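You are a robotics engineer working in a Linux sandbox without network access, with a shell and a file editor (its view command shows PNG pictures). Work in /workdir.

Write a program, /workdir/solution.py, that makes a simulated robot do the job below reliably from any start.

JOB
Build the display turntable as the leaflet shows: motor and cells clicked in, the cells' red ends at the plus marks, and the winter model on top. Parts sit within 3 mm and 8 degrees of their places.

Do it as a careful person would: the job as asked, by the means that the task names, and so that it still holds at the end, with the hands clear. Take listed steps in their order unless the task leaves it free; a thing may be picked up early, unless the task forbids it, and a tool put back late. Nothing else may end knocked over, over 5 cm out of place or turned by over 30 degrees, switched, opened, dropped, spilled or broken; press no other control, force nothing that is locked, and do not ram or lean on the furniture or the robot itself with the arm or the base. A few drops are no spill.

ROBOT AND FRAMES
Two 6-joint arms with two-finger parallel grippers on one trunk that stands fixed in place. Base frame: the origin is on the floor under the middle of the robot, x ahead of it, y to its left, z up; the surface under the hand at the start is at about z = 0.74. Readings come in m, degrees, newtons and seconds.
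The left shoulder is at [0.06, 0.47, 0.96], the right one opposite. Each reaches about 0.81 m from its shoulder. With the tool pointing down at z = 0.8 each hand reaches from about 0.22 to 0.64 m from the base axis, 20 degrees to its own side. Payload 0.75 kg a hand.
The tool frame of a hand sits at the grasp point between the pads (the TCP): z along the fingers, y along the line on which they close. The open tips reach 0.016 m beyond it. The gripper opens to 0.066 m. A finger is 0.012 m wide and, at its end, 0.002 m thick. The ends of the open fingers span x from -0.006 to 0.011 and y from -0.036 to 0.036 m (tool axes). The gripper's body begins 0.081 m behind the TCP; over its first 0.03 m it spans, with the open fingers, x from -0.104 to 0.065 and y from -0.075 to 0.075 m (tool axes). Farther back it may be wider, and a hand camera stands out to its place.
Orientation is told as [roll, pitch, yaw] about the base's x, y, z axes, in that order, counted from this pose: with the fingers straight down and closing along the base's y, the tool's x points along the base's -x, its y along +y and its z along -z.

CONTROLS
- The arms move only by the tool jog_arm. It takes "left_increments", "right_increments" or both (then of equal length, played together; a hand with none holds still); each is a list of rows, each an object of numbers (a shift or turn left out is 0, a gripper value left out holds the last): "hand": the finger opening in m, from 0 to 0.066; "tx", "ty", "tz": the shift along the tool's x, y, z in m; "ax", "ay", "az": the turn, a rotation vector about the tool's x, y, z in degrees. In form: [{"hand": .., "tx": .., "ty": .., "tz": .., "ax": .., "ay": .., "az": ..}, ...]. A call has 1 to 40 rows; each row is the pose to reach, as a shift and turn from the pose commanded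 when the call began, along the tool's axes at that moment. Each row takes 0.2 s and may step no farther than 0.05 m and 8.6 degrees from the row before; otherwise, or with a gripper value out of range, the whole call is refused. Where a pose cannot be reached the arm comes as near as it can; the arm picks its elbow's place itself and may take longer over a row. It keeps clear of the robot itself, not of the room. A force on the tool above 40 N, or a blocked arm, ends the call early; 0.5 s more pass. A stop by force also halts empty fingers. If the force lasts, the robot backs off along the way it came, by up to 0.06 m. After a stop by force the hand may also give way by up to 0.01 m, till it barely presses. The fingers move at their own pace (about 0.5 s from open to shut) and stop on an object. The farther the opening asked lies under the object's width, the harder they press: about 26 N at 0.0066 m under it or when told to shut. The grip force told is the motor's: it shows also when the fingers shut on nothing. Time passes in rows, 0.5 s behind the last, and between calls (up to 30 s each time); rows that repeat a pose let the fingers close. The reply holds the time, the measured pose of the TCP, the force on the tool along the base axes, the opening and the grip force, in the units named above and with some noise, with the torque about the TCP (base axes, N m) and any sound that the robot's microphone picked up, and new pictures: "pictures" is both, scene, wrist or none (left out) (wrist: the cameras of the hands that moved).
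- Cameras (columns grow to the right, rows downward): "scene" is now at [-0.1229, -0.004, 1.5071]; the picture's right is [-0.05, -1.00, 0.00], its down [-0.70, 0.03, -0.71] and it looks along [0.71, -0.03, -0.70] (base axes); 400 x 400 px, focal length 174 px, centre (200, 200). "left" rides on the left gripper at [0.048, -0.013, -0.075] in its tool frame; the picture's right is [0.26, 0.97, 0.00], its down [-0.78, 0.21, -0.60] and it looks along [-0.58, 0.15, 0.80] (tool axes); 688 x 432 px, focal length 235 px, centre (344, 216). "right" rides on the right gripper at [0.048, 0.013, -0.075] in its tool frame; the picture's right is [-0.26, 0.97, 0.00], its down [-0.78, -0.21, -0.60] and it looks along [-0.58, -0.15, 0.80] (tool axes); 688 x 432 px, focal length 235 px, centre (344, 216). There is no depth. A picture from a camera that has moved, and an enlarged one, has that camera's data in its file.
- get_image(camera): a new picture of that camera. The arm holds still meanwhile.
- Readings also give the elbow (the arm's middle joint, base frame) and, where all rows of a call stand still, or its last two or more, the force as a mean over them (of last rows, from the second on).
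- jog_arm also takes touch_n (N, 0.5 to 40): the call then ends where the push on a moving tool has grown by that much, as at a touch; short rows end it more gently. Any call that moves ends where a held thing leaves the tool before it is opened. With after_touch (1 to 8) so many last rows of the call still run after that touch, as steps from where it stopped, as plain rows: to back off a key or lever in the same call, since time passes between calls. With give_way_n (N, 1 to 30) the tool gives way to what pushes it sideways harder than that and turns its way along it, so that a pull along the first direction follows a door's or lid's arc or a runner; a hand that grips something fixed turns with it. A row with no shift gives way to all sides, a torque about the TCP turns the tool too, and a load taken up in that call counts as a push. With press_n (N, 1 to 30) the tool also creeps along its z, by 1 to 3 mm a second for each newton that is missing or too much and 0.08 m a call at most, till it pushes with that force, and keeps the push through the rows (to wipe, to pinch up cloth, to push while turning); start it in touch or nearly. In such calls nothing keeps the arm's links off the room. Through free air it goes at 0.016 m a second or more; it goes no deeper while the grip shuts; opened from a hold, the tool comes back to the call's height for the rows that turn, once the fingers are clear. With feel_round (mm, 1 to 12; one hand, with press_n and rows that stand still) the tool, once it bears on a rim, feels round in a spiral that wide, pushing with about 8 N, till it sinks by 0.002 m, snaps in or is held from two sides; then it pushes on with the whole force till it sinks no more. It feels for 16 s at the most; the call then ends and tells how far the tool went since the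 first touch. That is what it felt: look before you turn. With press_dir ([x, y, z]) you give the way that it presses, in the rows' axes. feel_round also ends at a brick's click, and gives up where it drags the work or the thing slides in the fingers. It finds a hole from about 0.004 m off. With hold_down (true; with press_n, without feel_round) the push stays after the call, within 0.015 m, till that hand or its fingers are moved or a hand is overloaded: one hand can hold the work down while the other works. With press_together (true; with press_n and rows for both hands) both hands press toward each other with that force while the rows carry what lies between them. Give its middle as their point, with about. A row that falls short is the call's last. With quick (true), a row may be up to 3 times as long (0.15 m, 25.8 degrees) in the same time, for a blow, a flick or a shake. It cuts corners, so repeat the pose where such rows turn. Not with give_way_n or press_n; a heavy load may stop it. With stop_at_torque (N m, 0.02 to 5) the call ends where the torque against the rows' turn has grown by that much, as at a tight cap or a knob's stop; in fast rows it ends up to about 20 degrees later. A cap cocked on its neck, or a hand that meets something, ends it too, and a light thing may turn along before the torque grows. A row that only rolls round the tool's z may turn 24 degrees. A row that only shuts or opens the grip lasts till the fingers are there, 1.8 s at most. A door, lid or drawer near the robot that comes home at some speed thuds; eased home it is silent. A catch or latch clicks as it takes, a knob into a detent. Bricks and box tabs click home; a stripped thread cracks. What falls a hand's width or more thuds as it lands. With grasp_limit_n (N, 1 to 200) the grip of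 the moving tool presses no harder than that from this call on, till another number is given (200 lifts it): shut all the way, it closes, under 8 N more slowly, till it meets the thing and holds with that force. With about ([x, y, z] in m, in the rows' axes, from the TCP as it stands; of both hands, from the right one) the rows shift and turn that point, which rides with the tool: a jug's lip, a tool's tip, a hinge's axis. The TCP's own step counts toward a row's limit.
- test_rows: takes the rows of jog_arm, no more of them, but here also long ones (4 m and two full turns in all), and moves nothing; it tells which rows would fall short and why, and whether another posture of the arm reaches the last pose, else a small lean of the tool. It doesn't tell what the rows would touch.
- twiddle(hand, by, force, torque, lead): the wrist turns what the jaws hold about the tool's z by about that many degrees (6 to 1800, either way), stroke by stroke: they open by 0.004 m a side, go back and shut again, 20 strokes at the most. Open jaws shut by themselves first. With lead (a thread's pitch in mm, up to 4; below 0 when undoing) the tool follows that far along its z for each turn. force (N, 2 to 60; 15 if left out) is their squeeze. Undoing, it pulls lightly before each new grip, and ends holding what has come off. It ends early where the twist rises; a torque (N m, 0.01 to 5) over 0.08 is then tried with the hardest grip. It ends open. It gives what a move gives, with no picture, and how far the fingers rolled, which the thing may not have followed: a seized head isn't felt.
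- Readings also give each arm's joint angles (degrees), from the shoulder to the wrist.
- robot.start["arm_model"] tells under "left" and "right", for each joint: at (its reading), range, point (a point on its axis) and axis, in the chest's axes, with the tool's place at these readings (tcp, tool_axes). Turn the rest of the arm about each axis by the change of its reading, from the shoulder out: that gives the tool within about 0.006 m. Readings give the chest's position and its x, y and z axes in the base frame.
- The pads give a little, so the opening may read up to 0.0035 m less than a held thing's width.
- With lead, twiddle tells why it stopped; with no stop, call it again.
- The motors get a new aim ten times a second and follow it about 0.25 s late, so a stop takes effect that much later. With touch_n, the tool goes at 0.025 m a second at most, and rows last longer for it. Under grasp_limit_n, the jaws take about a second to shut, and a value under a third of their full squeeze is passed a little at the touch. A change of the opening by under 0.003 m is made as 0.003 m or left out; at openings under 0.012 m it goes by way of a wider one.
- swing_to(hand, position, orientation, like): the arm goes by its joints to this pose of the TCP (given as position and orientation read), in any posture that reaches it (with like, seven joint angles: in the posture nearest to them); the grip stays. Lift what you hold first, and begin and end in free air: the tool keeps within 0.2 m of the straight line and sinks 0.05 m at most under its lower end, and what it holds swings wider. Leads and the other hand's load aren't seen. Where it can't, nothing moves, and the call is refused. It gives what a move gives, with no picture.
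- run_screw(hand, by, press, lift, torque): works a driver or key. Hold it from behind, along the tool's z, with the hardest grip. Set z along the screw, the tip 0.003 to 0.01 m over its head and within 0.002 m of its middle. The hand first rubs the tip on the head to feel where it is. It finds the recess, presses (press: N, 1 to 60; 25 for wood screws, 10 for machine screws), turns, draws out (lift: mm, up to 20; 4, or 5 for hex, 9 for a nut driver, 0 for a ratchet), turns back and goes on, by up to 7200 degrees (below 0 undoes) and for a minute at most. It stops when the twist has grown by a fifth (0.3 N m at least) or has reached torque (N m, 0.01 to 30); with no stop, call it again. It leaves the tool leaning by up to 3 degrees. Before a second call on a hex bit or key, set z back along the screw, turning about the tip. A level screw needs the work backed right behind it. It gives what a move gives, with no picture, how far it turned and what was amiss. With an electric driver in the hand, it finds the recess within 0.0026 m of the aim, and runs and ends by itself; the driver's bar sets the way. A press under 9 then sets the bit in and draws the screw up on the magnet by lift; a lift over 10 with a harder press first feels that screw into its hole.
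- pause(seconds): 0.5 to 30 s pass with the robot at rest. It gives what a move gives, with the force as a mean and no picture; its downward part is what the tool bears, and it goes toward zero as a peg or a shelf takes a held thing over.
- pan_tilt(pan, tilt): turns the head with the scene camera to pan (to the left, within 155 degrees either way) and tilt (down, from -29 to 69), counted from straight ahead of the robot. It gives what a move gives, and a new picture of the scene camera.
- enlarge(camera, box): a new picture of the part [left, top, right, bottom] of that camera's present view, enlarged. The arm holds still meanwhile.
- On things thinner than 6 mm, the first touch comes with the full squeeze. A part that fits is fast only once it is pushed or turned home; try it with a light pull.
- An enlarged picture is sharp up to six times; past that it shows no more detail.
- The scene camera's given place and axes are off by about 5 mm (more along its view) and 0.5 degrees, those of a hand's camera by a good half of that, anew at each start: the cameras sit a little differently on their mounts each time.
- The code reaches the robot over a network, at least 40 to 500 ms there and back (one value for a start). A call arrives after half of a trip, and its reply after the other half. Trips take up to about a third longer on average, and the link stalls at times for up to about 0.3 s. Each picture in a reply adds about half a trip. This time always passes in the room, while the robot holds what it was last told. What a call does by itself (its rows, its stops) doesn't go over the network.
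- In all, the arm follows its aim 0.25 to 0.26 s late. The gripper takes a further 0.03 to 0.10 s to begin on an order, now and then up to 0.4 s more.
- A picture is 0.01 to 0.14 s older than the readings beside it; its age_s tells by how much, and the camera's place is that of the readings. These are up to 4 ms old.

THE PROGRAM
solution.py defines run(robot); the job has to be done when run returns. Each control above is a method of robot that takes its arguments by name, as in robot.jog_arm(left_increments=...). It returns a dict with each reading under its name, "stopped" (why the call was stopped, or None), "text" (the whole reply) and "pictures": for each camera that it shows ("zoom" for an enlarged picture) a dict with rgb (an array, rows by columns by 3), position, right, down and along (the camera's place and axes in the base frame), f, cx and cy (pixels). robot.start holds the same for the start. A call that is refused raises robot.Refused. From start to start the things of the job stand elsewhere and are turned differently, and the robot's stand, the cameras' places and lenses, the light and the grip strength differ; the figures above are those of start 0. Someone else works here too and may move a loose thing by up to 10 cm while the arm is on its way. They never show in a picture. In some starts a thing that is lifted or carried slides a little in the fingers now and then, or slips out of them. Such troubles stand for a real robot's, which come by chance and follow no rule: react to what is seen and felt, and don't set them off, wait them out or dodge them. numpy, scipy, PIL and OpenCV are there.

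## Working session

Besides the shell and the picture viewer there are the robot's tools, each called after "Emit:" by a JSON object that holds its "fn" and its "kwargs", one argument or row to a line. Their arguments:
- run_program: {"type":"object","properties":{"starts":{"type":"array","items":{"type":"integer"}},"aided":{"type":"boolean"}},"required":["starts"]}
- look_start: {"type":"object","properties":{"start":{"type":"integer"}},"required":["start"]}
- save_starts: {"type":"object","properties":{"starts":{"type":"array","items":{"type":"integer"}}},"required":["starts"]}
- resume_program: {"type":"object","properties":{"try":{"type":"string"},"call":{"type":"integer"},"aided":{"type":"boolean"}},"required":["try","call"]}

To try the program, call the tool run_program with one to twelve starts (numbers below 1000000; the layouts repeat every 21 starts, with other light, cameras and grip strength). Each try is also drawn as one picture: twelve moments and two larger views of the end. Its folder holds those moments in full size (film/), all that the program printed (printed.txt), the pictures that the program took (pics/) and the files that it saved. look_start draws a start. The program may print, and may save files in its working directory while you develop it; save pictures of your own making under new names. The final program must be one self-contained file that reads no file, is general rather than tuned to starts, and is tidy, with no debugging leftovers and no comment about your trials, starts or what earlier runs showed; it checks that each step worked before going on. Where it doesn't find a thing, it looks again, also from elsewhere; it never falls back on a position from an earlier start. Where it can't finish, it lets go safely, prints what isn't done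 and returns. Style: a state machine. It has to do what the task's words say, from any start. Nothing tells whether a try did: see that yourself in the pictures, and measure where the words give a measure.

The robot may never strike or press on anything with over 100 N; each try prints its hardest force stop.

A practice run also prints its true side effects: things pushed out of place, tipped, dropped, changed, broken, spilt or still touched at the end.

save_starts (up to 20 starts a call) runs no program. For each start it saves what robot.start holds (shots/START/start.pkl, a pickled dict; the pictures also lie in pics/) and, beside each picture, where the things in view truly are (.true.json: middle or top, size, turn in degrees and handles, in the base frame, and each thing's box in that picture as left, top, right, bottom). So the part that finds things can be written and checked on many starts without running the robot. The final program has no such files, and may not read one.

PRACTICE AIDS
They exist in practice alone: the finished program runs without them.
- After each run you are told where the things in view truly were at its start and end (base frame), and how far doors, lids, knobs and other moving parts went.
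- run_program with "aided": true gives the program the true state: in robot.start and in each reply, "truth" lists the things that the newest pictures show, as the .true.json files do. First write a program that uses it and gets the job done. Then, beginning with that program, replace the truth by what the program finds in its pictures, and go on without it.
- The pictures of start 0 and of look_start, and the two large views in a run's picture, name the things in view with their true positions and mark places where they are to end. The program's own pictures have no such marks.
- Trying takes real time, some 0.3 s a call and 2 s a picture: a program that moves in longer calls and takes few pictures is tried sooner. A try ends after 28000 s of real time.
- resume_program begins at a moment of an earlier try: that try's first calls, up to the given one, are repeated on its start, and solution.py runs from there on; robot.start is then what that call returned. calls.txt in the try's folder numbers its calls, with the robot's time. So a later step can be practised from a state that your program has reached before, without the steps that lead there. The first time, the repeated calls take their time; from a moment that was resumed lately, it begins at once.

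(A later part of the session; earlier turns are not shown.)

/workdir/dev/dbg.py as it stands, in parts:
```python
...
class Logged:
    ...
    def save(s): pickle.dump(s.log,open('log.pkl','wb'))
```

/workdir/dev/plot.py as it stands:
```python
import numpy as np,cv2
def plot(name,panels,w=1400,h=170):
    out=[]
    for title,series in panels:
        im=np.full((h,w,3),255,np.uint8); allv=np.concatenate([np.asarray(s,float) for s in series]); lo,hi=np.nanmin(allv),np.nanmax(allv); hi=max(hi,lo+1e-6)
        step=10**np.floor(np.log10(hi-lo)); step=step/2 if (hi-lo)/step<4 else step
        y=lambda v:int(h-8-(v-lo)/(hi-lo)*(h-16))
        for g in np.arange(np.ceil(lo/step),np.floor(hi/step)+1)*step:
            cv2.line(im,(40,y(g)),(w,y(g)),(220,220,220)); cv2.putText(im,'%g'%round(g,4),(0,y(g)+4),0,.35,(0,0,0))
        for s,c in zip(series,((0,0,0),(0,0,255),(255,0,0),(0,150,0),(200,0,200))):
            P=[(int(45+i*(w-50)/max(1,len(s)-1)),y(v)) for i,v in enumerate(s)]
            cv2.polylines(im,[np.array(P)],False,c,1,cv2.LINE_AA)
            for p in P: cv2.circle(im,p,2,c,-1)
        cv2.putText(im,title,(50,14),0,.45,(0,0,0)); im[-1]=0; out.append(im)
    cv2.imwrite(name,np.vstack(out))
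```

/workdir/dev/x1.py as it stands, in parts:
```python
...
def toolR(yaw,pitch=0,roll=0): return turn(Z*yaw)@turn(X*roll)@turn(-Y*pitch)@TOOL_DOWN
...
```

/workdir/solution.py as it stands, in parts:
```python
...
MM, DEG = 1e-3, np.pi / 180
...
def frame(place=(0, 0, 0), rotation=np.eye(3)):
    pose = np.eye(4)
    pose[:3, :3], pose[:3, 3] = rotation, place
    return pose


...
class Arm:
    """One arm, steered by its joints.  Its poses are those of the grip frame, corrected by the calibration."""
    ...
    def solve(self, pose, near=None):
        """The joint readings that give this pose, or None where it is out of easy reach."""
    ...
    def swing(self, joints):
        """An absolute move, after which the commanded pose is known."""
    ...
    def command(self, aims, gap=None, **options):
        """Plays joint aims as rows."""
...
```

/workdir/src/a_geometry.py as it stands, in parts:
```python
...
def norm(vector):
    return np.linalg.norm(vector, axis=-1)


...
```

View /workdir/pics/id.png

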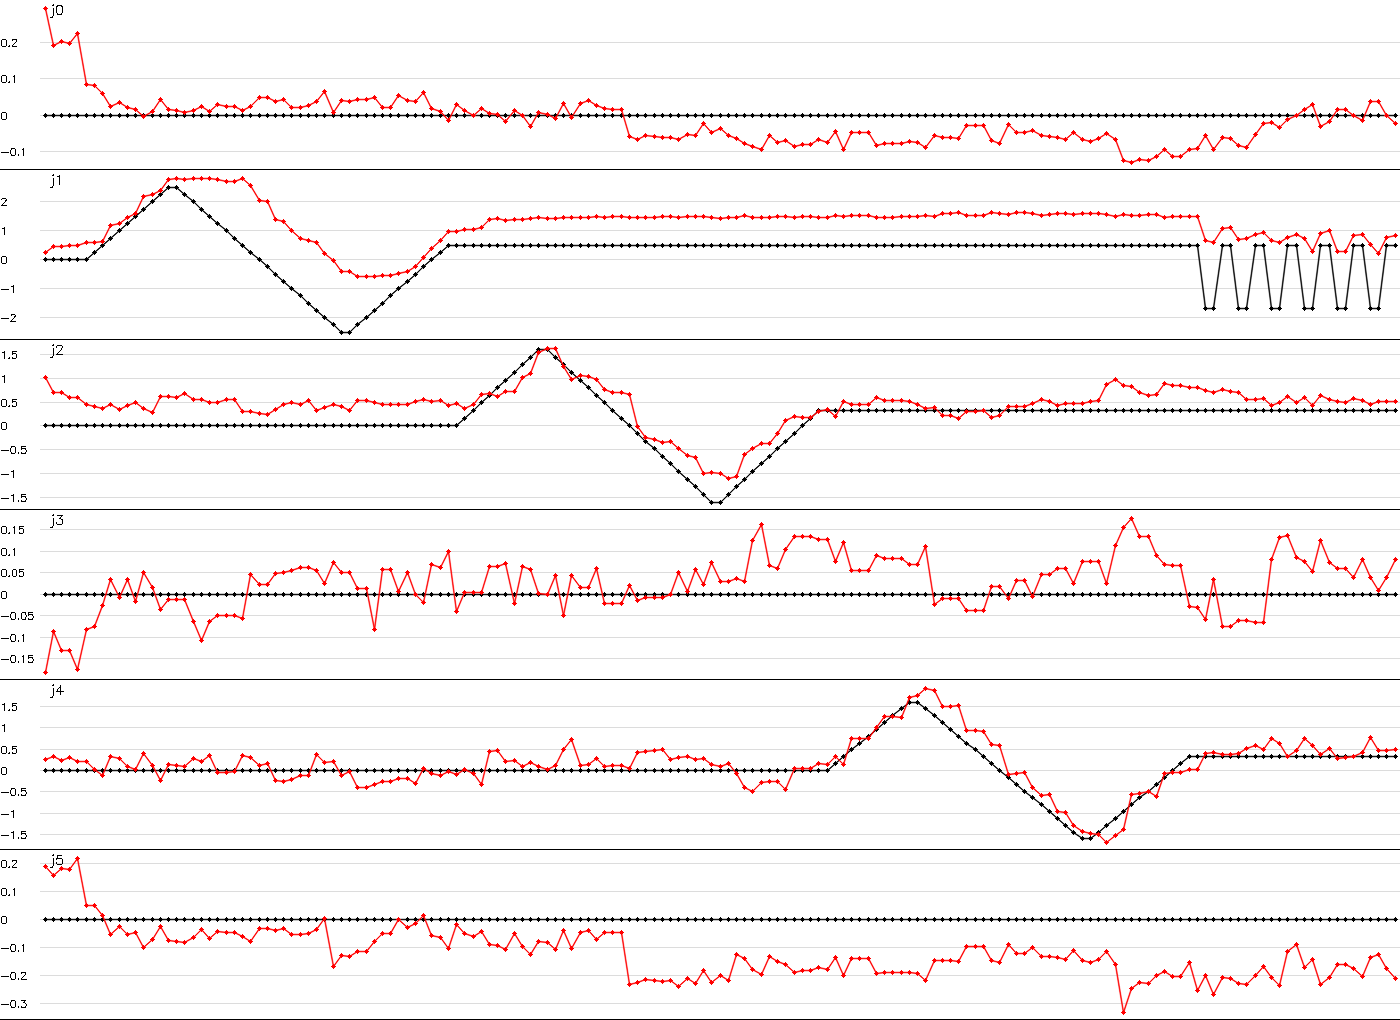

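```bash
cd /workdir; cat > dev/an12.py <<'E'
import pickle,numpy as np
from plot import plot
np.set_printoptions(suppress=True,linewidth=200,precision=2)
rec=pickle.load(open('runs/012_start4/rec.pkl','rb'))[:-12]
log=pickle.load(open('runs/012_start4/log.pkl','rb'))
log=[l for l in log if 'left_position' in l[2]][3:3+len(rec)]
P=np.array([l[2]['left_position'] for l in log])*1e3; O=np.array([l[2]['left_orientation'] for l in log]); J=np.array([l[2]['left_joint angles'] for l in log]); E=np.array([l[2]['left_elbow'] for l in log])*1e3
a0=rec[0][1]; Q=np.degrees([r[2] for r in rec])
plot('pics/id.png',[('x',[P[:,0]]),('y',[P[:,1]]),('z',[P[:,2]]),('rp',[O[:,0],O[:,1]]),('j4 read vs ik',[J[:,5],Q[:,4]]),('j2 read vs ik',[J[:,3],Q[:,2]])])
print([round(b[2]['time_s']-a[2]['time_s'],2) for a,b in zip(log,log[1:])][:40])
print(log[20][1])
E
python3 dev/an12.py
```

```text
[1.1, 1.2, 1.7, 2.6, 4.7, 0.8, 0.9, 0.9, 0.9, 0.8, 0.9, 1.0, 0.9, 0.8, 0.9, 1.6, 0.9, 0.9, 0.8, 0.9, 0.9, 0.9, 0.8, 0.9, 0.9, 0.9, 0.8, 0.9, 0.9, 0.8, 0.9, 0.9, 0.9, 0.8, 1.1, 0.9, 1.7, 0.8, 0.9, 0.9]
{'left_increments': [{'tx': -0.00033179262894572625, 'ty': -0.00015451317344439275, 'tz': -0.0022331690921355563, 'ax': 0.10553997561927325, 'ay': -0.2266303456020769, 'az': -5.52558524525013e-09}]}
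```

View /workdir/pics/id.png

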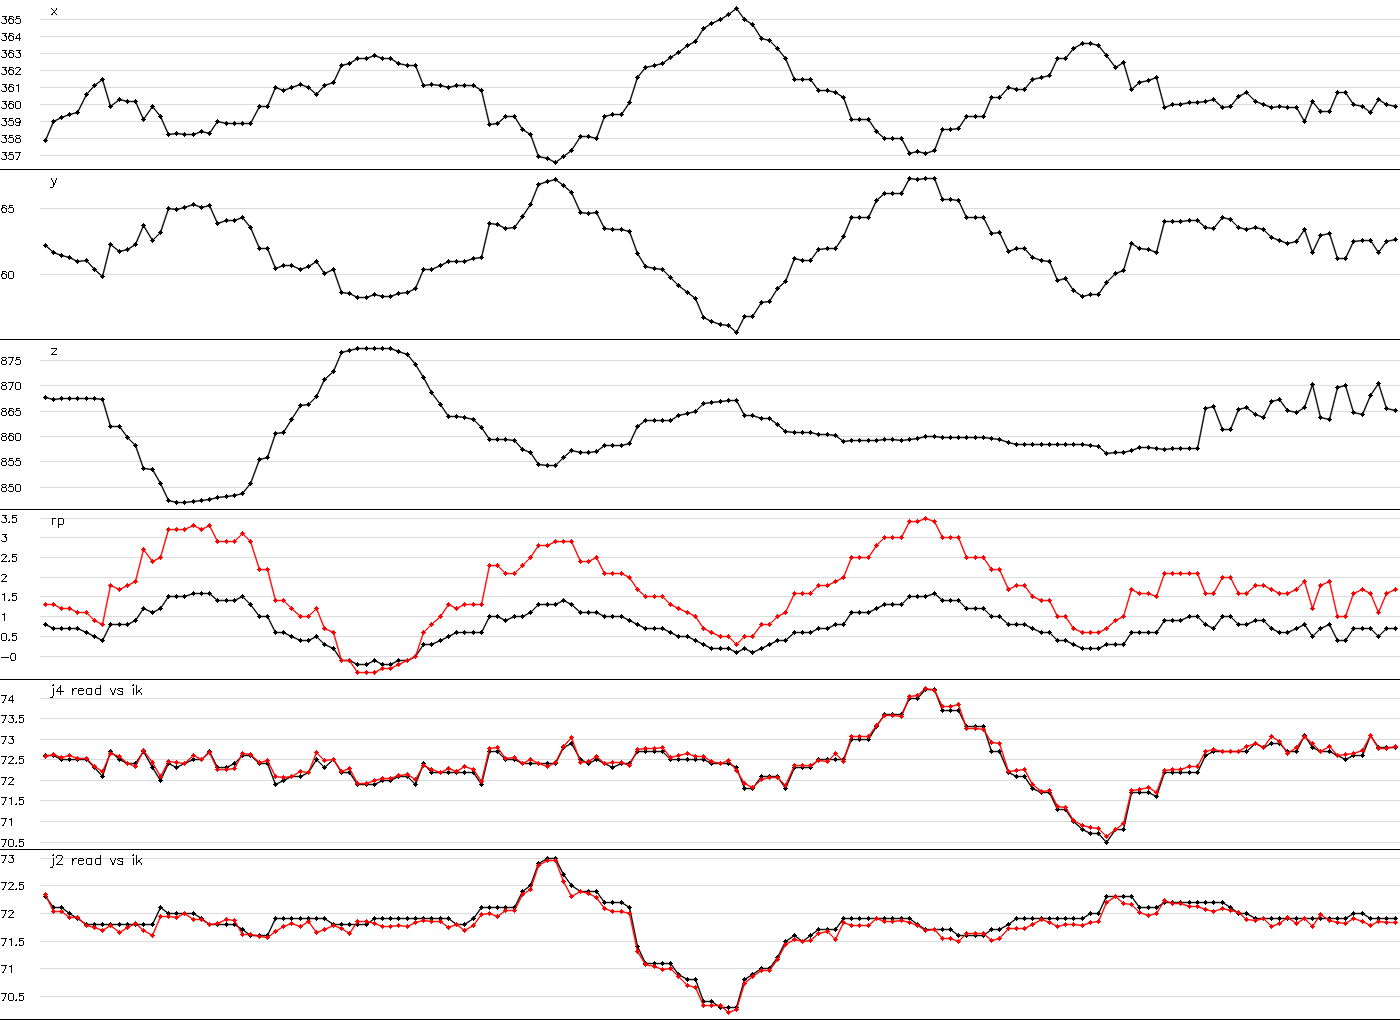

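```bash
cd /workdir; cat > dev/x3.py <<'E'
def run(robot):
    robot=Logged(robot); a=Arm(robot,'left'); rec=[]
    def note(tag): rec.append((tag,a.aim.copy(),a.joints.copy(),a.reply['time_s'],a.force.copy()))
    q0=a.solve(frame((.36,.2,.86),toolR(-.5))); a.swing(q0); note('swing')
    I=np.eye(6)*DEG
    for i in range(14): a.command([a.aim]); note('zero')
    for i in range(6): a.command([a.aim]*8); note('zero8')
    for i in range(40): a.command([a.aim+I[4]*.04]); note('tiny4')
    for i in range(16): a.command(list(np.linspace(a.aim,a.aim+I[4]*.16,9)[1:])); note('slow4')
    for i in range(40): a.command([a.aim+I[1]*.06]); note('tiny1')
    for i in range(16): a.command(list(np.linspace(a.aim,a.aim+I[1]*.25,9)[1:])); note('slow1')
    for i in range(16): a.command(list(np.linspace(a.aim,a.aim-I[2]*.25,9)[1:])); note('slow2')
    pickle.dump(rec,open('rec.pkl','wb')); robot.save()
E
cat src/[a-d]_*.py dev/dbg.py dev/x1.py dev/x3.py > solution.py
```

```text
(no output)
```

Emit:
{"fn": "run_program", "kwargs": {
  "starts": [4]
}}

```text
start 4: the program ran to its end; ended at 208 s after 149 calls; force stops 0; side effects: none; picture: runs/013_start4/film.png
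truly, at the start (base frame, m): turntable base middle [0.468, -0.015, 0.768], turned -93.0 degrees; small gear middle [0.308, 0.149, 0.746], turned 175.0 degrees; large gear middle [0.569, 0.156, 0.746], turned -113.0 degrees; orange roller middle [0.527, 0.371, 0.749], turned -109.0 degrees; orange roller middle [0.554, 0.302, 0.749], turned -84.0 degrees; orange roller middle [0.681, 0.179, 0.749], turned -161.0 degrees; turntable platter middle [0.577, -0.265, 0.758], turned 166.0 degrees; mounted winter model middle [0.371, -0.353, 0.766], turned 89.0 degrees; small motor middle [0.433, 0.155, 0.752], turned -20.0 degrees; green cell middle [0.442, 0.292, 0.75], turned -4.0 degrees; green cell middle [0.475, 0.207, 0.747], turned -146.0 degrees; cell rest middle [0.496, 0.285, 0.745], turned -90.0 degrees; roller rest middle [0.606, 0.285, 0.744], turned -90.0 degrees
truly, at the end (base frame, m): turntable base middle [0.468, -0.015, 0.768], turned -93.0 degrees; small gear middle [0.308, 0.149, 0.746], turned 175.0 degrees; large gear middle [0.569, 0.156, 0.746], turned -113.0 degrees; orange roller middle [0.527, 0.371, 0.749], turned -109.0 degrees; orange roller middle [0.554, 0.302, 0.749], turned -84.0 degrees; orange roller middle [0.681, 0.179, 0.749], turned -161.0 degrees; turntable platter middle [0.577, -0.265, 0.758], turned 166.0 degrees; mounted winter model middle [0.371, -0.353, 0.766], turned 89.0 degrees; small motor middle [0.433, 0.155, 0.752], turned -20.0 degrees; green cell middle [0.442, 0.292, 0.75], turned -4.0 degrees; green cell middle [0.475, 0.207, 0.747], turned -146.0 degrees; cell rest middle [0.496, 0.285, 0.745], turned -90.0 degrees; roller rest middle [0.606, 0.285, 0.744], turned -90.0 degrees; model fuel can middle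 [0.291, 0.62, 0.751], turned -75.0 degrees; model aerial middle [0.466, 0.63, 0.776], turned -90.0 degrees; model fuel can middle [0.221, 0.62, 0.751], turned -105.0 degrees
```

```bash
cd /workdir; cat > dev/an12.py <<'E'
import pickle,numpy as np,sys,glob
from plot import plot
rec=pickle.load(open(sorted(glob.glob('runs/*/rec.pkl'))[-1],'rb'))
a0=rec[0][1]
A=np.degrees([r[1]-a0 for r in rec]); Q=np.degrees([r[2]-a0 for r in rec])
plot('pics/id.png',[('j%d'%j,[A[:,j],Q[:,j]]) for j in (1,2,4)]+[('lag%d'%j,[A[:,j]-Q[:,j]]) for j in (1,2,4)])
E
python3 dev/an12.py
```

```text
(no output)
```

View /workdir/pics/id.png

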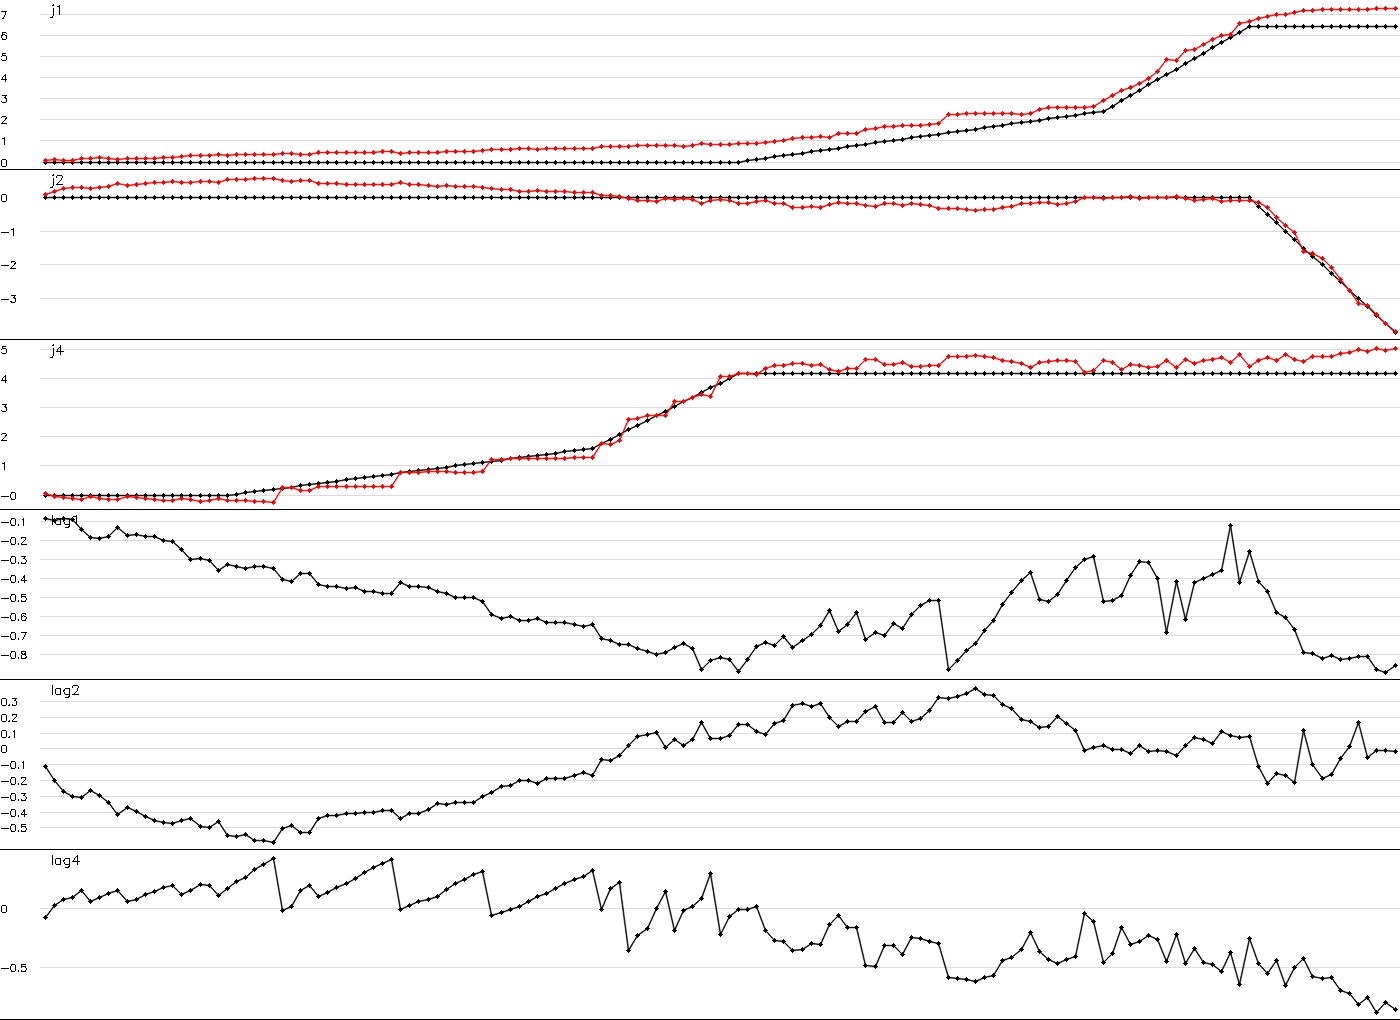

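```bash
cd /workdir; cat > dev/x3.py <<'E'
def run(robot):
    robot=Logged(robot); a=Arm(robot,'left'); rec=[]
    def note(tag): rec.append((tag,a.aim.copy(),a.joints.copy(),a.reply['time_s'],a.force.copy()))
    q0=a.solve(frame((.36,.2,.86),toolR(-.5))); a.swing(q0); note('swing')
    I=np.eye(6)*DEG
    try:
        for i in range(8): a.swing(a.aim); note('zero')
        for i in range(25): a.swing(a.aim+I[4]*.04); note('tiny4')
        for i in range(10): a.swing(a.aim-I[4]*.16); note('slow4')
        for i in range(25): a.swing(a.aim+I[1]*.06); note('tiny1')
        for i in range(10): a.swing(a.aim+I[1]*.25); note('slow1')
        for i in range(16): a.swing(a.aim-I[1]*.25); note('slow1')
        for i in range(12): a.swing(a.aim-I[2]*.2); note('slow2')
        for i in range(12): a.swing(a.aim+I[2]*.2); note('slow2')
    finally:
        pickle.dump(rec,open('rec.pkl','wb')); robot.save(); print(np.diff([r[3] for r in rec])[::6]); print(a.reply['text'][:200])
E
cat src/[a-d]_*.py dev/dbg.py dev/x1.py dev/x3.py > solution.py
```

```text
(no output)
```

Emit:
{"fn": "run_program", "kwargs": {
  "starts": [4],
  "aided": true
}}

```text
start 4: the program ran to its end; ended at 105 s after 119 calls; force stops 0; side effects: none; picture: runs/014_start4/film.png
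truly, at the start (base frame, m): turntable base middle [0.468, -0.015, 0.768], turned -93.0 degrees; small gear middle [0.308, 0.149, 0.746], turned 175.0 degrees; large gear middle [0.569, 0.156, 0.746], turned -113.0 degrees; orange roller middle [0.527, 0.371, 0.749], turned -109.0 degrees; orange roller middle [0.554, 0.302, 0.749], turned -84.0 degrees; orange roller middle [0.681, 0.179, 0.749], turned -161.0 degrees; turntable platter middle [0.577, -0.265, 0.758], turned 166.0 degrees; mounted winter model middle [0.371, -0.353, 0.766], turned 89.0 degrees; small motor middle [0.433, 0.155, 0.752], turned -20.0 degrees; green cell middle [0.442, 0.292, 0.75], turned -4.0 degrees; green cell middle [0.475, 0.207, 0.747], turned -146.0 degrees; cell rest middle [0.496, 0.285, 0.745], turned -90.0 degrees; roller rest middle [0.606, 0.285, 0.744], turned -90.0 degrees
truly, at the end (base frame, m): turntable base middle [0.468, -0.015, 0.768], turned -93.0 degrees; small gear middle [0.308, 0.149, 0.746], turned 175.0 degrees; large gear middle [0.569, 0.156, 0.746], turned -113.0 degrees; orange roller middle [0.527, 0.371, 0.749], turned -109.0 degrees; orange roller middle [0.554, 0.302, 0.749], turned -84.0 degrees; orange roller middle [0.681, 0.179, 0.749], turned -161.0 degrees; turntable platter middle [0.577, -0.265, 0.758], turned 166.0 degrees; mounted winter model middle [0.371, -0.353, 0.766], turned 89.0 degrees; small motor middle [0.433, 0.155, 0.752], turned -20.0 degrees; green cell middle [0.442, 0.292, 0.75], turned -4.0 degrees; green cell middle [0.475, 0.207, 0.747], turned -146.0 degrees; cell rest middle [0.496, 0.285, 0.745], turned -90.0 degrees; roller rest middle [0.606, 0.285, 0.744], turned -90.0 degrees; model fuel can middle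 [0.291, 0.62, 0.751], turned -75.0 degrees
[0.9 0.9 0.8 0.9 0.9 0.9 0.8 0.9 0.9 1.  0.8 0.8 0.9 0.9 0.8 0.9 0.9 0.9 0.9 0.9]
time_s: 104.6
left_position: [0.3636, 0.1982, 0.8665]
left_orientation: [0.3, 0.6, -28.8]
left_contact_force: [2.1, -1.9, -1.9]
left_wrist_torque: [-0.08, -0.1, -0.05]
left_finger_gap: 0.066
left_grip
```

```bash
cd /workdir; python3 dev/an12.py
```

```text
(no output)
```

View /workdir/pics/id.png

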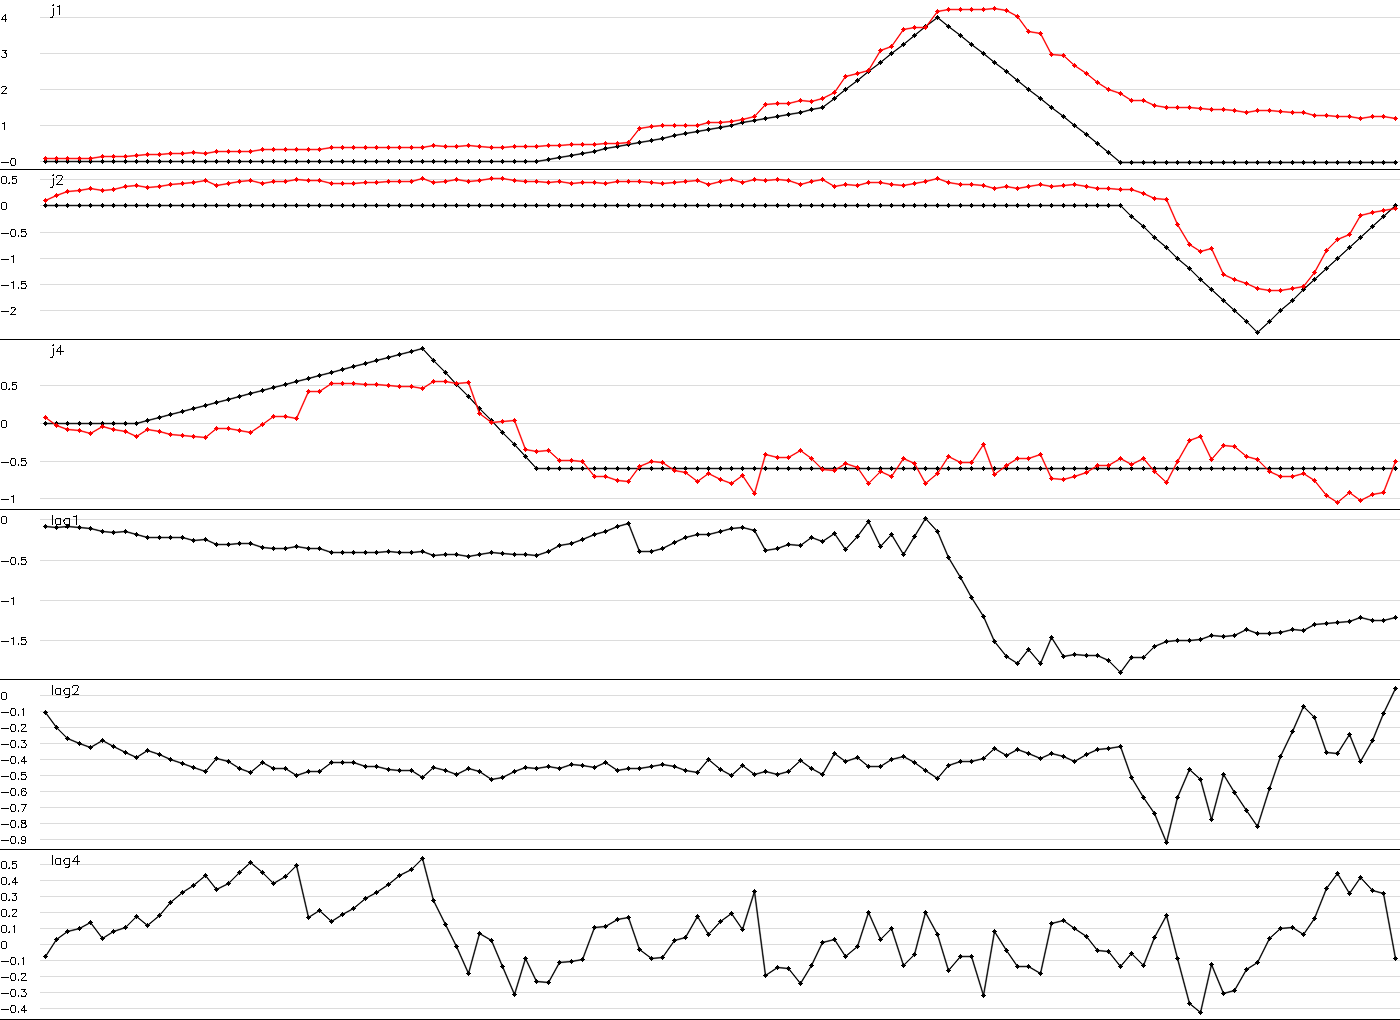

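```bash
cd /workdir; cat > dev/x3.py <<'E'
def run(robot):
    robot=Logged(robot); a=Arm(robot,'left'); rec=[]
    def note(tag): rec.append((tag,a.aim.copy(),a.joints.copy(),a.reply['time_s'],a.force.copy()))
    q0=a.solve(frame((.36,.2,.86),toolR(-.5))); a.swing(q0); note('swing')
    I=np.eye(6)*DEG
    def go(q,n=1):
        rows=list(np.linspace(a.aim,q,n+1)[1:]); rows=[r+I[5]*1.2*(-1)**i for i,r in enumerate(rows)]+[q]
        a.command(rows)
    try:
        for i in range(8): go(a.aim); note('zero')
        for i in range(25): go(a.aim+I[4]*.04); note('tiny4')
        for i in range(10): go(a.aim-I[4]*.16); note('slow4')
        for i in range(25): go(a.aim+I[1]*.06); note('tiny1')
        for i in range(10): go(a.aim+I[1]*.25,2); note('slow1')
        for i in range(16): go(a.aim-I[1]*.25,2); note('slow1')
        for i in range(12): go(a.aim-I[2]*.2,2); note('slow2')
        for i in range(12): go(a.aim+I[2]*.2,2); note('slow2')
    finally:
        pickle.dump(rec,open('rec.pkl','wb')); robot.save()
E
cat src/[a-d]_*.py dev/dbg.py dev/x1.py dev/x3.py > solution.py
```

```text
(no output)
```

Emit:
{"fn": "run_program", "kwargs": {
  "starts": [4],
  "aided": true
}}

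```text
start 4: the program ran to its end; ended at 140 s after 119 calls; force stops 0; side effects: none; picture: runs/015_start4/film.png
truly, at the start (base frame, m): turntable base middle [0.468, -0.015, 0.768], turned -93.0 degrees; small gear middle [0.308, 0.149, 0.746], turned 175.0 degrees; large gear middle [0.569, 0.156, 0.746], turned -113.0 degrees; orange roller middle [0.527, 0.371, 0.749], turned -109.0 degrees; orange roller middle [0.554, 0.302, 0.749], turned -84.0 degrees; orange roller middle [0.681, 0.179, 0.749], turned -161.0 degrees; turntable platter middle [0.577, -0.265, 0.758], turned 166.0 degrees; mounted winter model middle [0.371, -0.353, 0.766], turned 89.0 degrees; small motor middle [0.433, 0.155, 0.752], turned -20.0 degrees; green cell middle [0.442, 0.292, 0.75], turned -4.0 degrees; green cell middle [0.475, 0.207, 0.747], turned -146.0 degrees; cell rest middle [0.496, 0.285, 0.745], turned -90.0 degrees; roller rest middle [0.606, 0.285, 0.744], turned -90.0 degrees
truly, at the end (base frame, m): turntable base middle [0.468, -0.015, 0.768], turned -93.0 degrees; small gear middle [0.308, 0.149, 0.746], turned 175.0 degrees; large gear middle [0.569, 0.156, 0.746], turned -113.0 degrees; orange roller middle [0.527, 0.371, 0.749], turned -109.0 degrees; orange roller middle [0.554, 0.302, 0.749], turned -84.0 degrees; orange roller middle [0.681, 0.179, 0.749], turned -161.0 degrees; turntable platter middle [0.577, -0.265, 0.758], turned 166.0 degrees; mounted winter model middle [0.371, -0.353, 0.766], turned 89.0 degrees; small motor middle [0.433, 0.155, 0.752], turned -20.0 degrees; green cell middle [0.442, 0.292, 0.75], turned -4.0 degrees; green cell middle [0.475, 0.207, 0.747], turned -146.0 degrees; cell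 rest middle [0.496, 0.285, 0.745], turned -90.0 degrees; roller rest middle [0.606, 0.285, 0.744], turned -90.0 degrees; model fuel can middle [0.291, 0.62, 0.751], turned -75.0 degrees
```

```bash
cd /workdir; python3 dev/an12.py
```

```text
(no output)
```

View /workdir/pics/id.png

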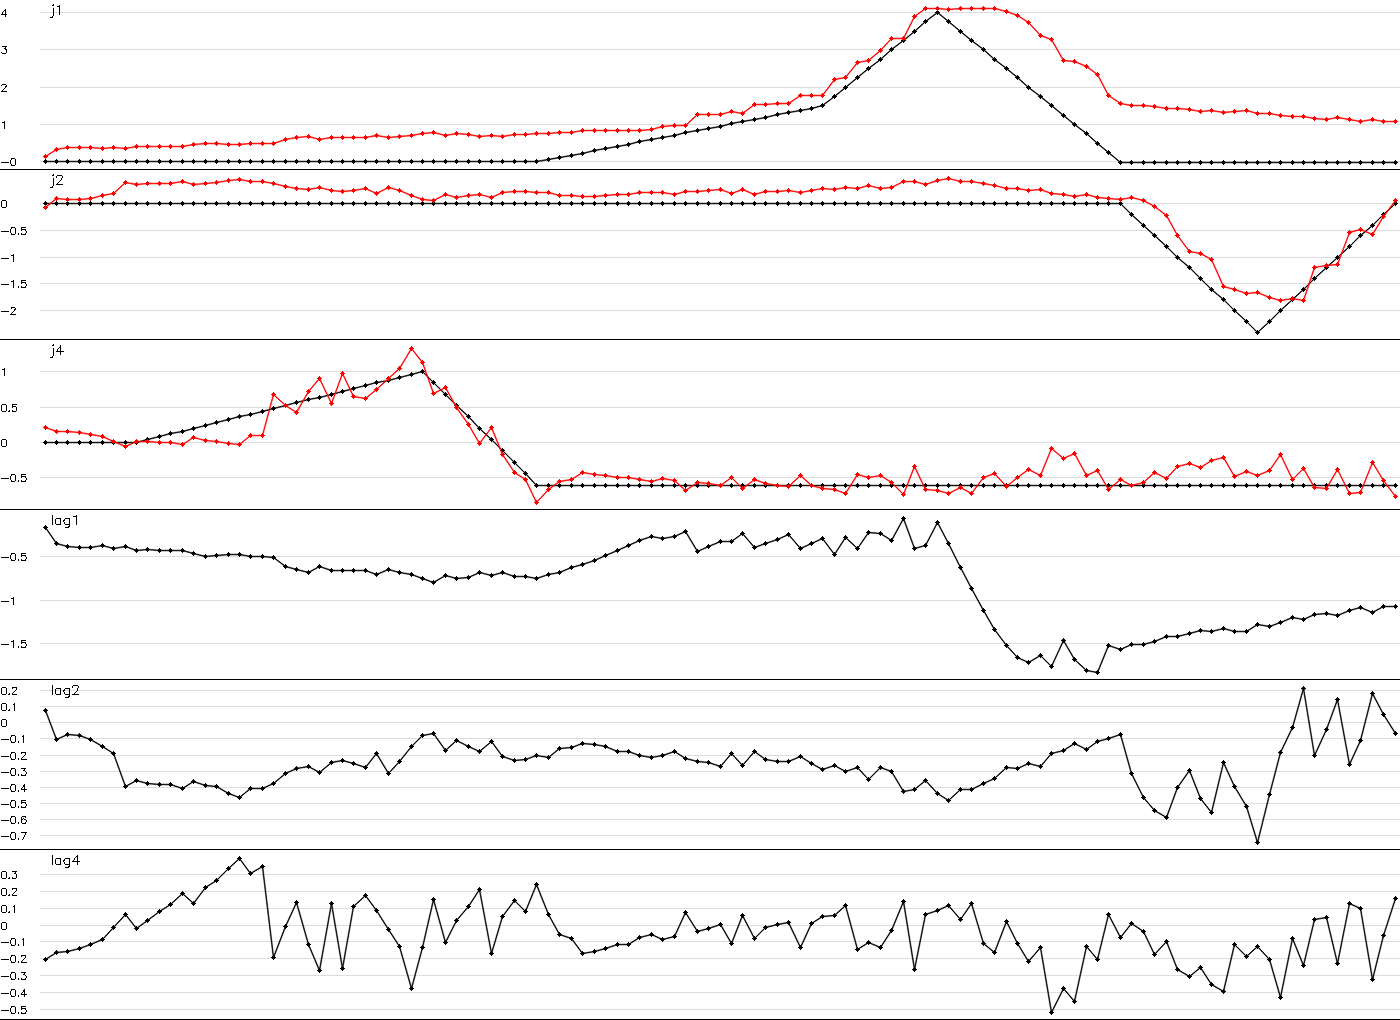

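```bash
cd /workdir; ls runs/010_start4 | head -50; python3 - <<'E'
import pickle,glob
for f in glob.glob('runs/010_start4/log.pkl'):
    log=pickle.load(open(f,'rb'))
    keys=set()
    for i,(n,k,r) in enumerate(log):
        new=set(r)-keys; keys|=set(r)
        extra=[l for l in r['text'].split('\n') if not l.startswith(('left_','right_','chest','head','time_s'))]
        if extra and n not in('get_image','enlarge'): print(i,n,{a:b for a,b in k.items() if 'incr' not in a},extra, new if i>3 else '')
E
tail -30 runs/010_start4/printed.txt; cat dev/x1a.py
```

```text
calls.txt
film
film.png
o001_fingers.jpg
o002_fingers.jpg
o003_lifted.jpg
o004_cell.jpg
o005_cell.jpg
o006_heldcell.jpg
o007_heldcell.jpg
o008_base.jpg
o009_heldcell.jpg
o010_base.jpg
o011_heldcell.jpg
o012_heldcell.jpg
o013_cell.jpg
pics
printed.txt
solution.py
v001_fingers.pkl
v002_fingers.pkl
v003_lifted.pkl
v004_cell.pkl
v005_cell.pkl
v006_heldcell.pkl
v007_heldcell.pkl
v008_base.pkl
v009_heldcell.pkl
v010_base.pkl
v011_heldcell.pkl
v012_heldcell.pkl
v013_cell.pkl
    settled False mm[1.05 -0.49 0.64] deg[-0.2 -0.2 0.1] lag [ 0.25 -0.47 -0.82  0.06 -0.18  0.04] F [-2.4  6.3  0.2] gap 0.0129
  inhand cell 0.87 154 mm[-0.06 0.00 0.15] deg[-0.2 0.3 0.1] gap 0.0129
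  base left 0.40 0.98 741 mm[0.19 1.21 -0.29] deg[0.3 0.0 -4.2] surprise 11.7
    settled True mm[-0.13 -0.17 -0.04] deg[0.1 0.1 0.1] lag [ 0.22 -2.47  0.64 -0.05 -0.67 -0.05] F [ 3.4 -6.9 -2.1] gap 0.0129
    h13 mm[-0.72 0.33 -1.95] deg[0.2 0.0 -0.2] lag [ 0.13 -0.7   0.54  0.02 -0.51  0.1 ] F [0.4 0.4 1.4] gap 0.0129
    h9 mm[-0.57 0.70 0.04] deg[0.1 -0.2 0.1] lag [-0.17 -0.49  0.25  0.27 -0.42 -0.15] F [ 0.6 -1.9  1.3] gap 0.0129
    h6 mm[0.14 -0.08 0.05] deg[0.2 0.0 0.1] lag [-0.15 -0.67 -0.54  0.25 -0.75 -0.03] F [-4.1 10.   4.9] gap 0.0129
    h3 mm[0.41 -1.07 1.90] deg[-0.2 0.0 0.0] lag [-0.12 -0.55  0.6   0.14 -0.87  0.02] F [-1.   1.4  6.2] gap 0.0129
    h0 mm[0.34 -0.94 2.86] deg[-0.4 0.2 0.1] lag [-0.   -0.24  0.48 -0.4  -0.8   0.18] F [-0.6  1.3  6.7] gap 0.0129
    h-3 mm[0.50 -1.16 3.65] deg[-0.4 -0.1 0.0] lag [ 0.28 -0.11  0.37 -0.19 -0.73  0.04] F [-0.8  0.3 13.1] gap 0.0129
    h-6 mm[0.67 -1.34 6.56] deg[-0.4 -0.3 0.0] lag [ 0.2   0.18 -0.68  0.05 -1.04 -0.16] F [-5.5 14.1 13.2] gap 0.0129
    h-10 mm[0.97 -2.24 10.86] deg[-0.4 -0.3 0.1] lag [ 0.16  0.47 -0.34  0.26 -1.68 -0.22] F [-5.4 14.6 17.5] gap 0.0129
[]
  inhand cell 0.69 156 mm[0.01 0.03 -0.07] deg[-0.2 -0.4 -0.1] gap 0.0129
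    pressed 5 mm[0.76 -2.12 0.87] deg[-0.3 -0.2 0.1] lag None F [-3.2  7.4  7.3] gap 0.0129
       None [] 197.7
    pressed 10 mm[0.87 -2.34 0.86] deg[-0.4 -0.3 0.1] lag None F [-5.1  9.9 10.6] gap 0.0129
       None [] 200.3
    pressed 15 mm[0.97 -2.54 0.76] deg[-0.4 -0.3 0.1] lag None F [-6.7 14.1 15.3] gap 0.0129
       None [] 203.1
    pressed 22 mm[1.96 -4.58 -2.41] deg[-0.9 -0.4 0.2] lag None F [-6.9 16.2 22.5] gap 0.0129
       None [] 205.7
    pressed 30 mm[1.53 -4.36 -2.20] deg[-0.8 -0.3 0.1] lag None F [-1.9  2.8  0.9] gap 0.0129
       stopped in row 8 (left hand): the force on the tool passed its limit at 40 N (the readings are from after the stop); the commanded pose is now the measured one [] 207.8
  inhand cell 0.72 163 mm[2.06 0.05 -3.08] deg[0.3 -0.4 0.1] gap 0.0129
    opened mm[0.64 -4.95 -2.30] deg[-0.8 -0.3 0.1] lag None F [ 1.1 -0.3  1.1] gap 0.0207
    up mm[-0.65 1.38 34.79] deg[0.3 0.3 0.2] lag None F [ 0.  -0.1 -2.8] gap 0.0207
  base left 0.41 0.92 1048 mm[0.90 -0.48 -0.32] deg[0.2 0.0 -3.5] surprise 9.7
  locate cell 0.46 0.96 205 mm[0.11 -0.17 0.75] deg[-0.8 -0.2 -0.7]
time 161.51418614387512 213.2
def run(robot):
    s=Exp(robot); s.calibrate(); L,R=s.arms; print('time',time.time()-s.t0, L.reply['time_s'])
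    B=s.cal.base; yaw=heading(B[:3,3]-R.shoulder); g=s.reach(R,B[:3,3]+Z*.028,yaw)
    rel=s.pick(R,'base',B,g[:3,:3])
    R.move(shifted(R.pose,Z*.012),stride=.004); s.report(R,R.pose,'lifted'); v=R.look(); bd=Drawing(v,[]); s1=fit(bd,SH['base'],R.pose@rel,R.pose@rel,spread(5,10),reaches=(14,10,8,5,3)); s.save(v,[(SH['base'],s1.pose)],'lifted'); print('lifted',s1.score,d6(difference(s1.pose,B)))
    goal=flat(.335,.02,B[2,3],heading(B[:3,0])+40*DEG)
    R.move(shifted(goal@inverse(rel),Z*.012),stride=.012); s.put(R,'base',rel,goal); s.cal.base_moved(goal); R.move(shifted(R.pose,Z*.03),OPEN); s.sight(R,True); s.park(R)
    B=s.cal.base; s.travel(L,s.reach(L,B[:3,3]+Z*.09,-1)); s.sight(L)
    c=s.where('cell',1); cands=[toolR(heading(c[:3,0])+k*np.pi) for k in (0,1)]; seat=spot(0,-60,8.2)
    cands=[r for r in cands if L.solve(frame(c[:3,3],r)) is not None and L.solve(B@seat@inverse(c)@frame(c[:3,3],r)) is not None]
    rel=s.pick(L,'cell',c,cands[0]); rel=s.inhand(L,'cell',rel); L.move(shifted(L.pose,Z*.03)); 
    rel,g=s.hover(L,'cell',rel,seat,.02); s.lower(L,g,-Z,(13,9,6,3,0,-3,-6,-10)); print(s.sound(L)); s.inhand(L,'cell',rel)
    s.press(L,g,(5,10,15,22,30)); s.inhand(L,'cell',rel)
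    L.take(robot.jog_arm(left_increments=[dict(tz=0.,hand=.021)])); s.report(L,g,'opened')
    L.take(robot.jog_arm(left_increments=[dict(tz=-.01*k) for k in range(1,6)])); s.report(L,g,'up'); L.move(L.pose,OPEN)
    B=s.sight(L); s.locate(L,'cell',B@seat,.004,2.5); print('time',time.time()-s.t0, L.reply['time_s'])
```

```bash
cd /workdir; cat > dev/lay.py <<'E'
import json,glob,numpy as np
L,R=np.array([.06,.47]),np.array([.06,-.47])
RAD={'small gear':17,'large gear':28,'orange roller':12,'small motor':12,'green cell':26,'turntable platter':91,'mounted winter model':70,'cell rest':35,'roller rest':35}
def things(s):
    T=[]
    for f in glob.glob(f'shots/{s}/pics/*.true.json'):
        d=json.load(open(f)); d=d if isinstance(d,list) else d.get('things',d)
        for t in d:
            if not any(u['name']==t['name'] and np.allclose(u['centre'],t['centre'],atol=1e-3) for u in T): T.append(t)
    return T
if __name__=='__main__':
  for s in range(20):
    T=things(s); b=[t for t in T if t['name']=='turntable base'][0]; c=np.array(b['centre'][:2])
    sm=[t for t in T if t['name'] in ('small gear','large gear','orange roller','small motor','green cell')]
    d=sorted((round(min(np.linalg.norm(np.array(t['centre'][:2])-a) for a in (L,R)),3),t['name'].split()[-1][:4]+('R' if t['centre'][1]<0 else '')) for t in sm)
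    best=None
    for x in np.arange(.305,.45,.005):
        for y in np.arange(-.03,.15,.005):
            p=np.array([x,y]); clear=min(np.linalg.norm(p-t['centre'][:2])-RAD[t['name']]/1e3-.092 for t in T if t['name'] in RAD)
            cost=max(np.linalg.norm(p-L)-.51,np.linalg.norm(p-R)-.58)
            if clear>.012 and (best is None or cost<best[0]): best=(round(cost,3),round(x,3),round(y,3))
    big=[round(np.linalg.norm(np.array(t['centre'][:2])-R),2) for t in T if t['name'] in('turntable platter','mounted winter model')]
    print(s,len(sm),'base %.3f %.3f'%(np.linalg.norm(c-L),np.linalg.norm(c-R)),[float(v) for v in best],' '.join('%s%.2f'%(n,v) for v,n in d if v>.56 or n[-1]=='R'),'|',*big)
  print([(t['name'],t['size']) for t in T if 'rest' in t['name'] or 'leaf' in t['name']], set(t['name'] for t in T))
E
python3 dev/lay.py; cat dev/ortho.py dev/e5.py
```

```text
import sys; sys.path.insert(0,'/workdir/dev')
from vis0 import *
def ortho(pics,res=.0015,z=.75):
    xs=np.arange(.85,.15,-res); ys=np.arange(.56,-.66,-res); X,Y=np.meshgrid(xs,ys,indexing='ij'); P=np.dstack([X,Y,0*X+z])
    A=np.zeros(X.shape+(3,),np.float32); W=np.zeros(X.shape,np.float32)
    for pic in pics:
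        uv=proj(pic,app(inv(camT(pic)),P)).astype(np.float32); h,w=pic['rgb'].shape[:2]
        k=np.clip(np.minimum(np.minimum(uv[...,0],w-1-uv[...,0]),np.minimum(uv[...,1],h-1-uv[...,1])),0,20)*(pic['f']/900)**4
        A+=cv2.remap(pic['rgb'].astype(np.float32),uv[...,0],uv[...,1],cv2.INTER_LINEAR)*k[...,None]; W+=k
    return A/np.maximum(W,1e-9)[...,None]
if __name__=='__main__':
    ims=[]
    for s in sys.argv[1:]:
        log=pickle.load(open(f'/workdir/runs/008_start{s}/log.pkl','rb'))
        pics=[r['pictures']['zoom'] for n,k,r,c in log if n=='enlarge']+[r['pictures']['scene'] for n,k,r,c in log if n=='pan_tilt']
        ims.append(np.clip(ortho(pics,.00135),0,255).astype(np.uint8))
    save('/tmp/m.png',ims)
def run(robot):
    b=Bot(robot)
    b.swing('right',[0.28,-0.5,1.05],rpy2R([0,0,0]))
    b.swing('left',[0.28,0.5,1.05],rpy2R([0,0,0]))
    r=b.call('pan_tilt',pan=0,tilt=48); pic=r['pictures']['scene']
    X,Y=np.meshgrid(np.arange(.2,.83,.02),np.arange(-.62,.53,.02)); d=np.c_[X.ravel(),Y.ravel(),0*X.ravel()+.75]-pic['position']
    u=pic['cx']+pic['f']*(d@pic['right'])/(d@pic['along']); v=pic['cy']+pic['f']*(d@pic['down'])/(d@pic['along'])
    size=max(400*pic['f']/950,400/6)
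    vs=np.linspace(v.min(),v.max()-size,int(np.ceil((v.max()-v.min())/size)))
    n=0
    for i,v0 in enumerate(vs):
        mid=(v.min()+v.max())/2
        sel=(v>=v0)&(v<=v0+size) if i==0 else v>vs[0]+size
        if i==0: sel=v<=mid
        else: sel=v>mid
        for u0 in np.linspace(u[sel].min(),u[sel].max()-size,int(np.ceil((u[sel].max()-u[sel].min())/size))):
            b.call('enlarge',camera='scene',box=[float(u0),float(v0),float(u0+size),float(v0+size)]); n+=1
    print('tiles',n)
    b.save()Traceback (most recent call last):
  File "/workdir/dev/lay.py", line 23, in <module>
    print(s,len(sm),'base %.3f %.3f'%(np.linalg.norm(c-L),np.linalg.norm(c-R)),[float(v) for v in best],' '.join('%s%.2f'%(n,v) for v,n in d if v>.56 or n[-1]=='R'),'|',*big)
                                                                                                  ^^^^
TypeError: 'NoneType' object is not iterable
```

```bash
cd /workdir; sed -i 's/for v in best\]/for v in best or []]/' dev/lay.py; python3 dev/lay.py; python3 dev/ortho.py 0 2 5 7 ; python3 -c "
import cv2; im=cv2.imread('/tmp/m.png'); print(im.shape)"; grep -n "def save" -A8 dev/vis0.py
```

```text
0 6 base 0.662 0.706 [] gear0.59 gear0.64 | 0.45 0.4
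1 8 base 0.739 0.626 [0.038, 0.305, -0.02] moto0.57 roll0.64 gear0.66 | 0.55 0.52
2 3 base 0.643 0.619 [-0.014, 0.305, 0.04] gear0.67 gearR0.71 | 0.56 0.32
3 8 base 0.712 0.706 [] gearR0.52 gear0.59 roll0.61 roll0.68 roll0.69 | 0.4 0.56
4 8 base 0.634 0.611 [-0.002, 0.305, 0.025] gear0.60 roll0.69 | 0.56 0.33
5 7 base 0.730 0.688 [-0.014, 0.305, 0.04] roll0.58 roll0.65 gear0.71 | 0.53 0.52
6 8 base 0.667 0.615 [-0.014, 0.305, 0.04] moto0.59 roll0.61 roll0.63 gear0.68 | 0.38 0.57
7 7 base 0.628 0.507 [-0.014, 0.305, 0.04] gearR0.58 moto0.61 rollR0.64 gear0.67 | 0.57 0.51
8 7 base 0.700 0.651 [-0.014, 0.305, 0.04] roll0.60 gear0.66 roll0.69 | 0.51 0.53
9 8 base 0.724 0.670 [] gearR0.54 roll0.57 roll0.59 gear0.69 | 0.55 0.36
10 7 base 0.701 0.682 [0.048, 0.42, 0.045] gearR0.51 gear0.57 roll0.59 | 0.55 0.35
11 8 base 0.602 0.545 [-0.014, 0.305, 0.04] roll0.61 gear0.65 roll0.69 roll0.72 | 0.47 0.47
12 8 base 0.591 0.551 [-0.014, 0.305, 0.04] cell0.56 roll0.57 cell0.60 roll0.66 roll0.67 gearR0.68 gear0.69 | 0.5 0.47
13 8 base 0.690 0.624 [0.098, 0.44, -0.005] cell0.62 gear0.66 rollR0.72 | 0.56 0.5
14 8 base 0.717 0.684 [-0.014, 0.305, 0.04] rollR0.56 moto0.57 roll0.64 roll0.69 | 0.46 0.66
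15 5 base 0.719 0.668 [0.011, 0.305, 0.01] rollR0.53 | 0.42 0.53
16 8 base 0.712 0.685 [0.047, 0.305, -0.03] gear0.59 roll0.67 | 0.45 0.38
17 8 base 0.693 0.655 [-0.014, 0.305, 0.04] gear0.58 roll0.59 roll0.63 | 0.36 0.56
18 8 base 0.682 0.685 [0.051, 0.425, 0.045] roll0.56 roll0.61 roll0.65 | 0.52 0.48
19 8 base 0.600 0.620 [-0.014, 0.305, 0.04] roll0.56 moto0.57 gear0.65 roll0.65 gear0.66 | 0.43 0.47
[('cell rest', [0.1, 0.064, 0.01]), ('roller rest', [0.13, 0.05, 0.009])] {'model aerial', 'cell rest', 'turntable platter', 'large gear', 'roller rest', 'turntable base', 'small motor', 'mounted winter model', 'small gear', 'model fuel can', 'green cell', 'orange roller'}
(1038, 1808, 3)
121:def save(name,ims,cols=2):
122-    h=max(i.shape[0] for i in ims); w=max(i.shape[1] for i in ims); rows=-(-len(ims)//cols)
123-    A=np.zeros((h*rows,w*cols,3),np.uint8)
124-    for k,i in enumerate(ims): A[k//cols*h:k//cols*h+i.shape[0],k%cols*w:k%cols*w+i.shape[1]]=i
125-    cv2.imwrite(name,A[...,::-1])
```

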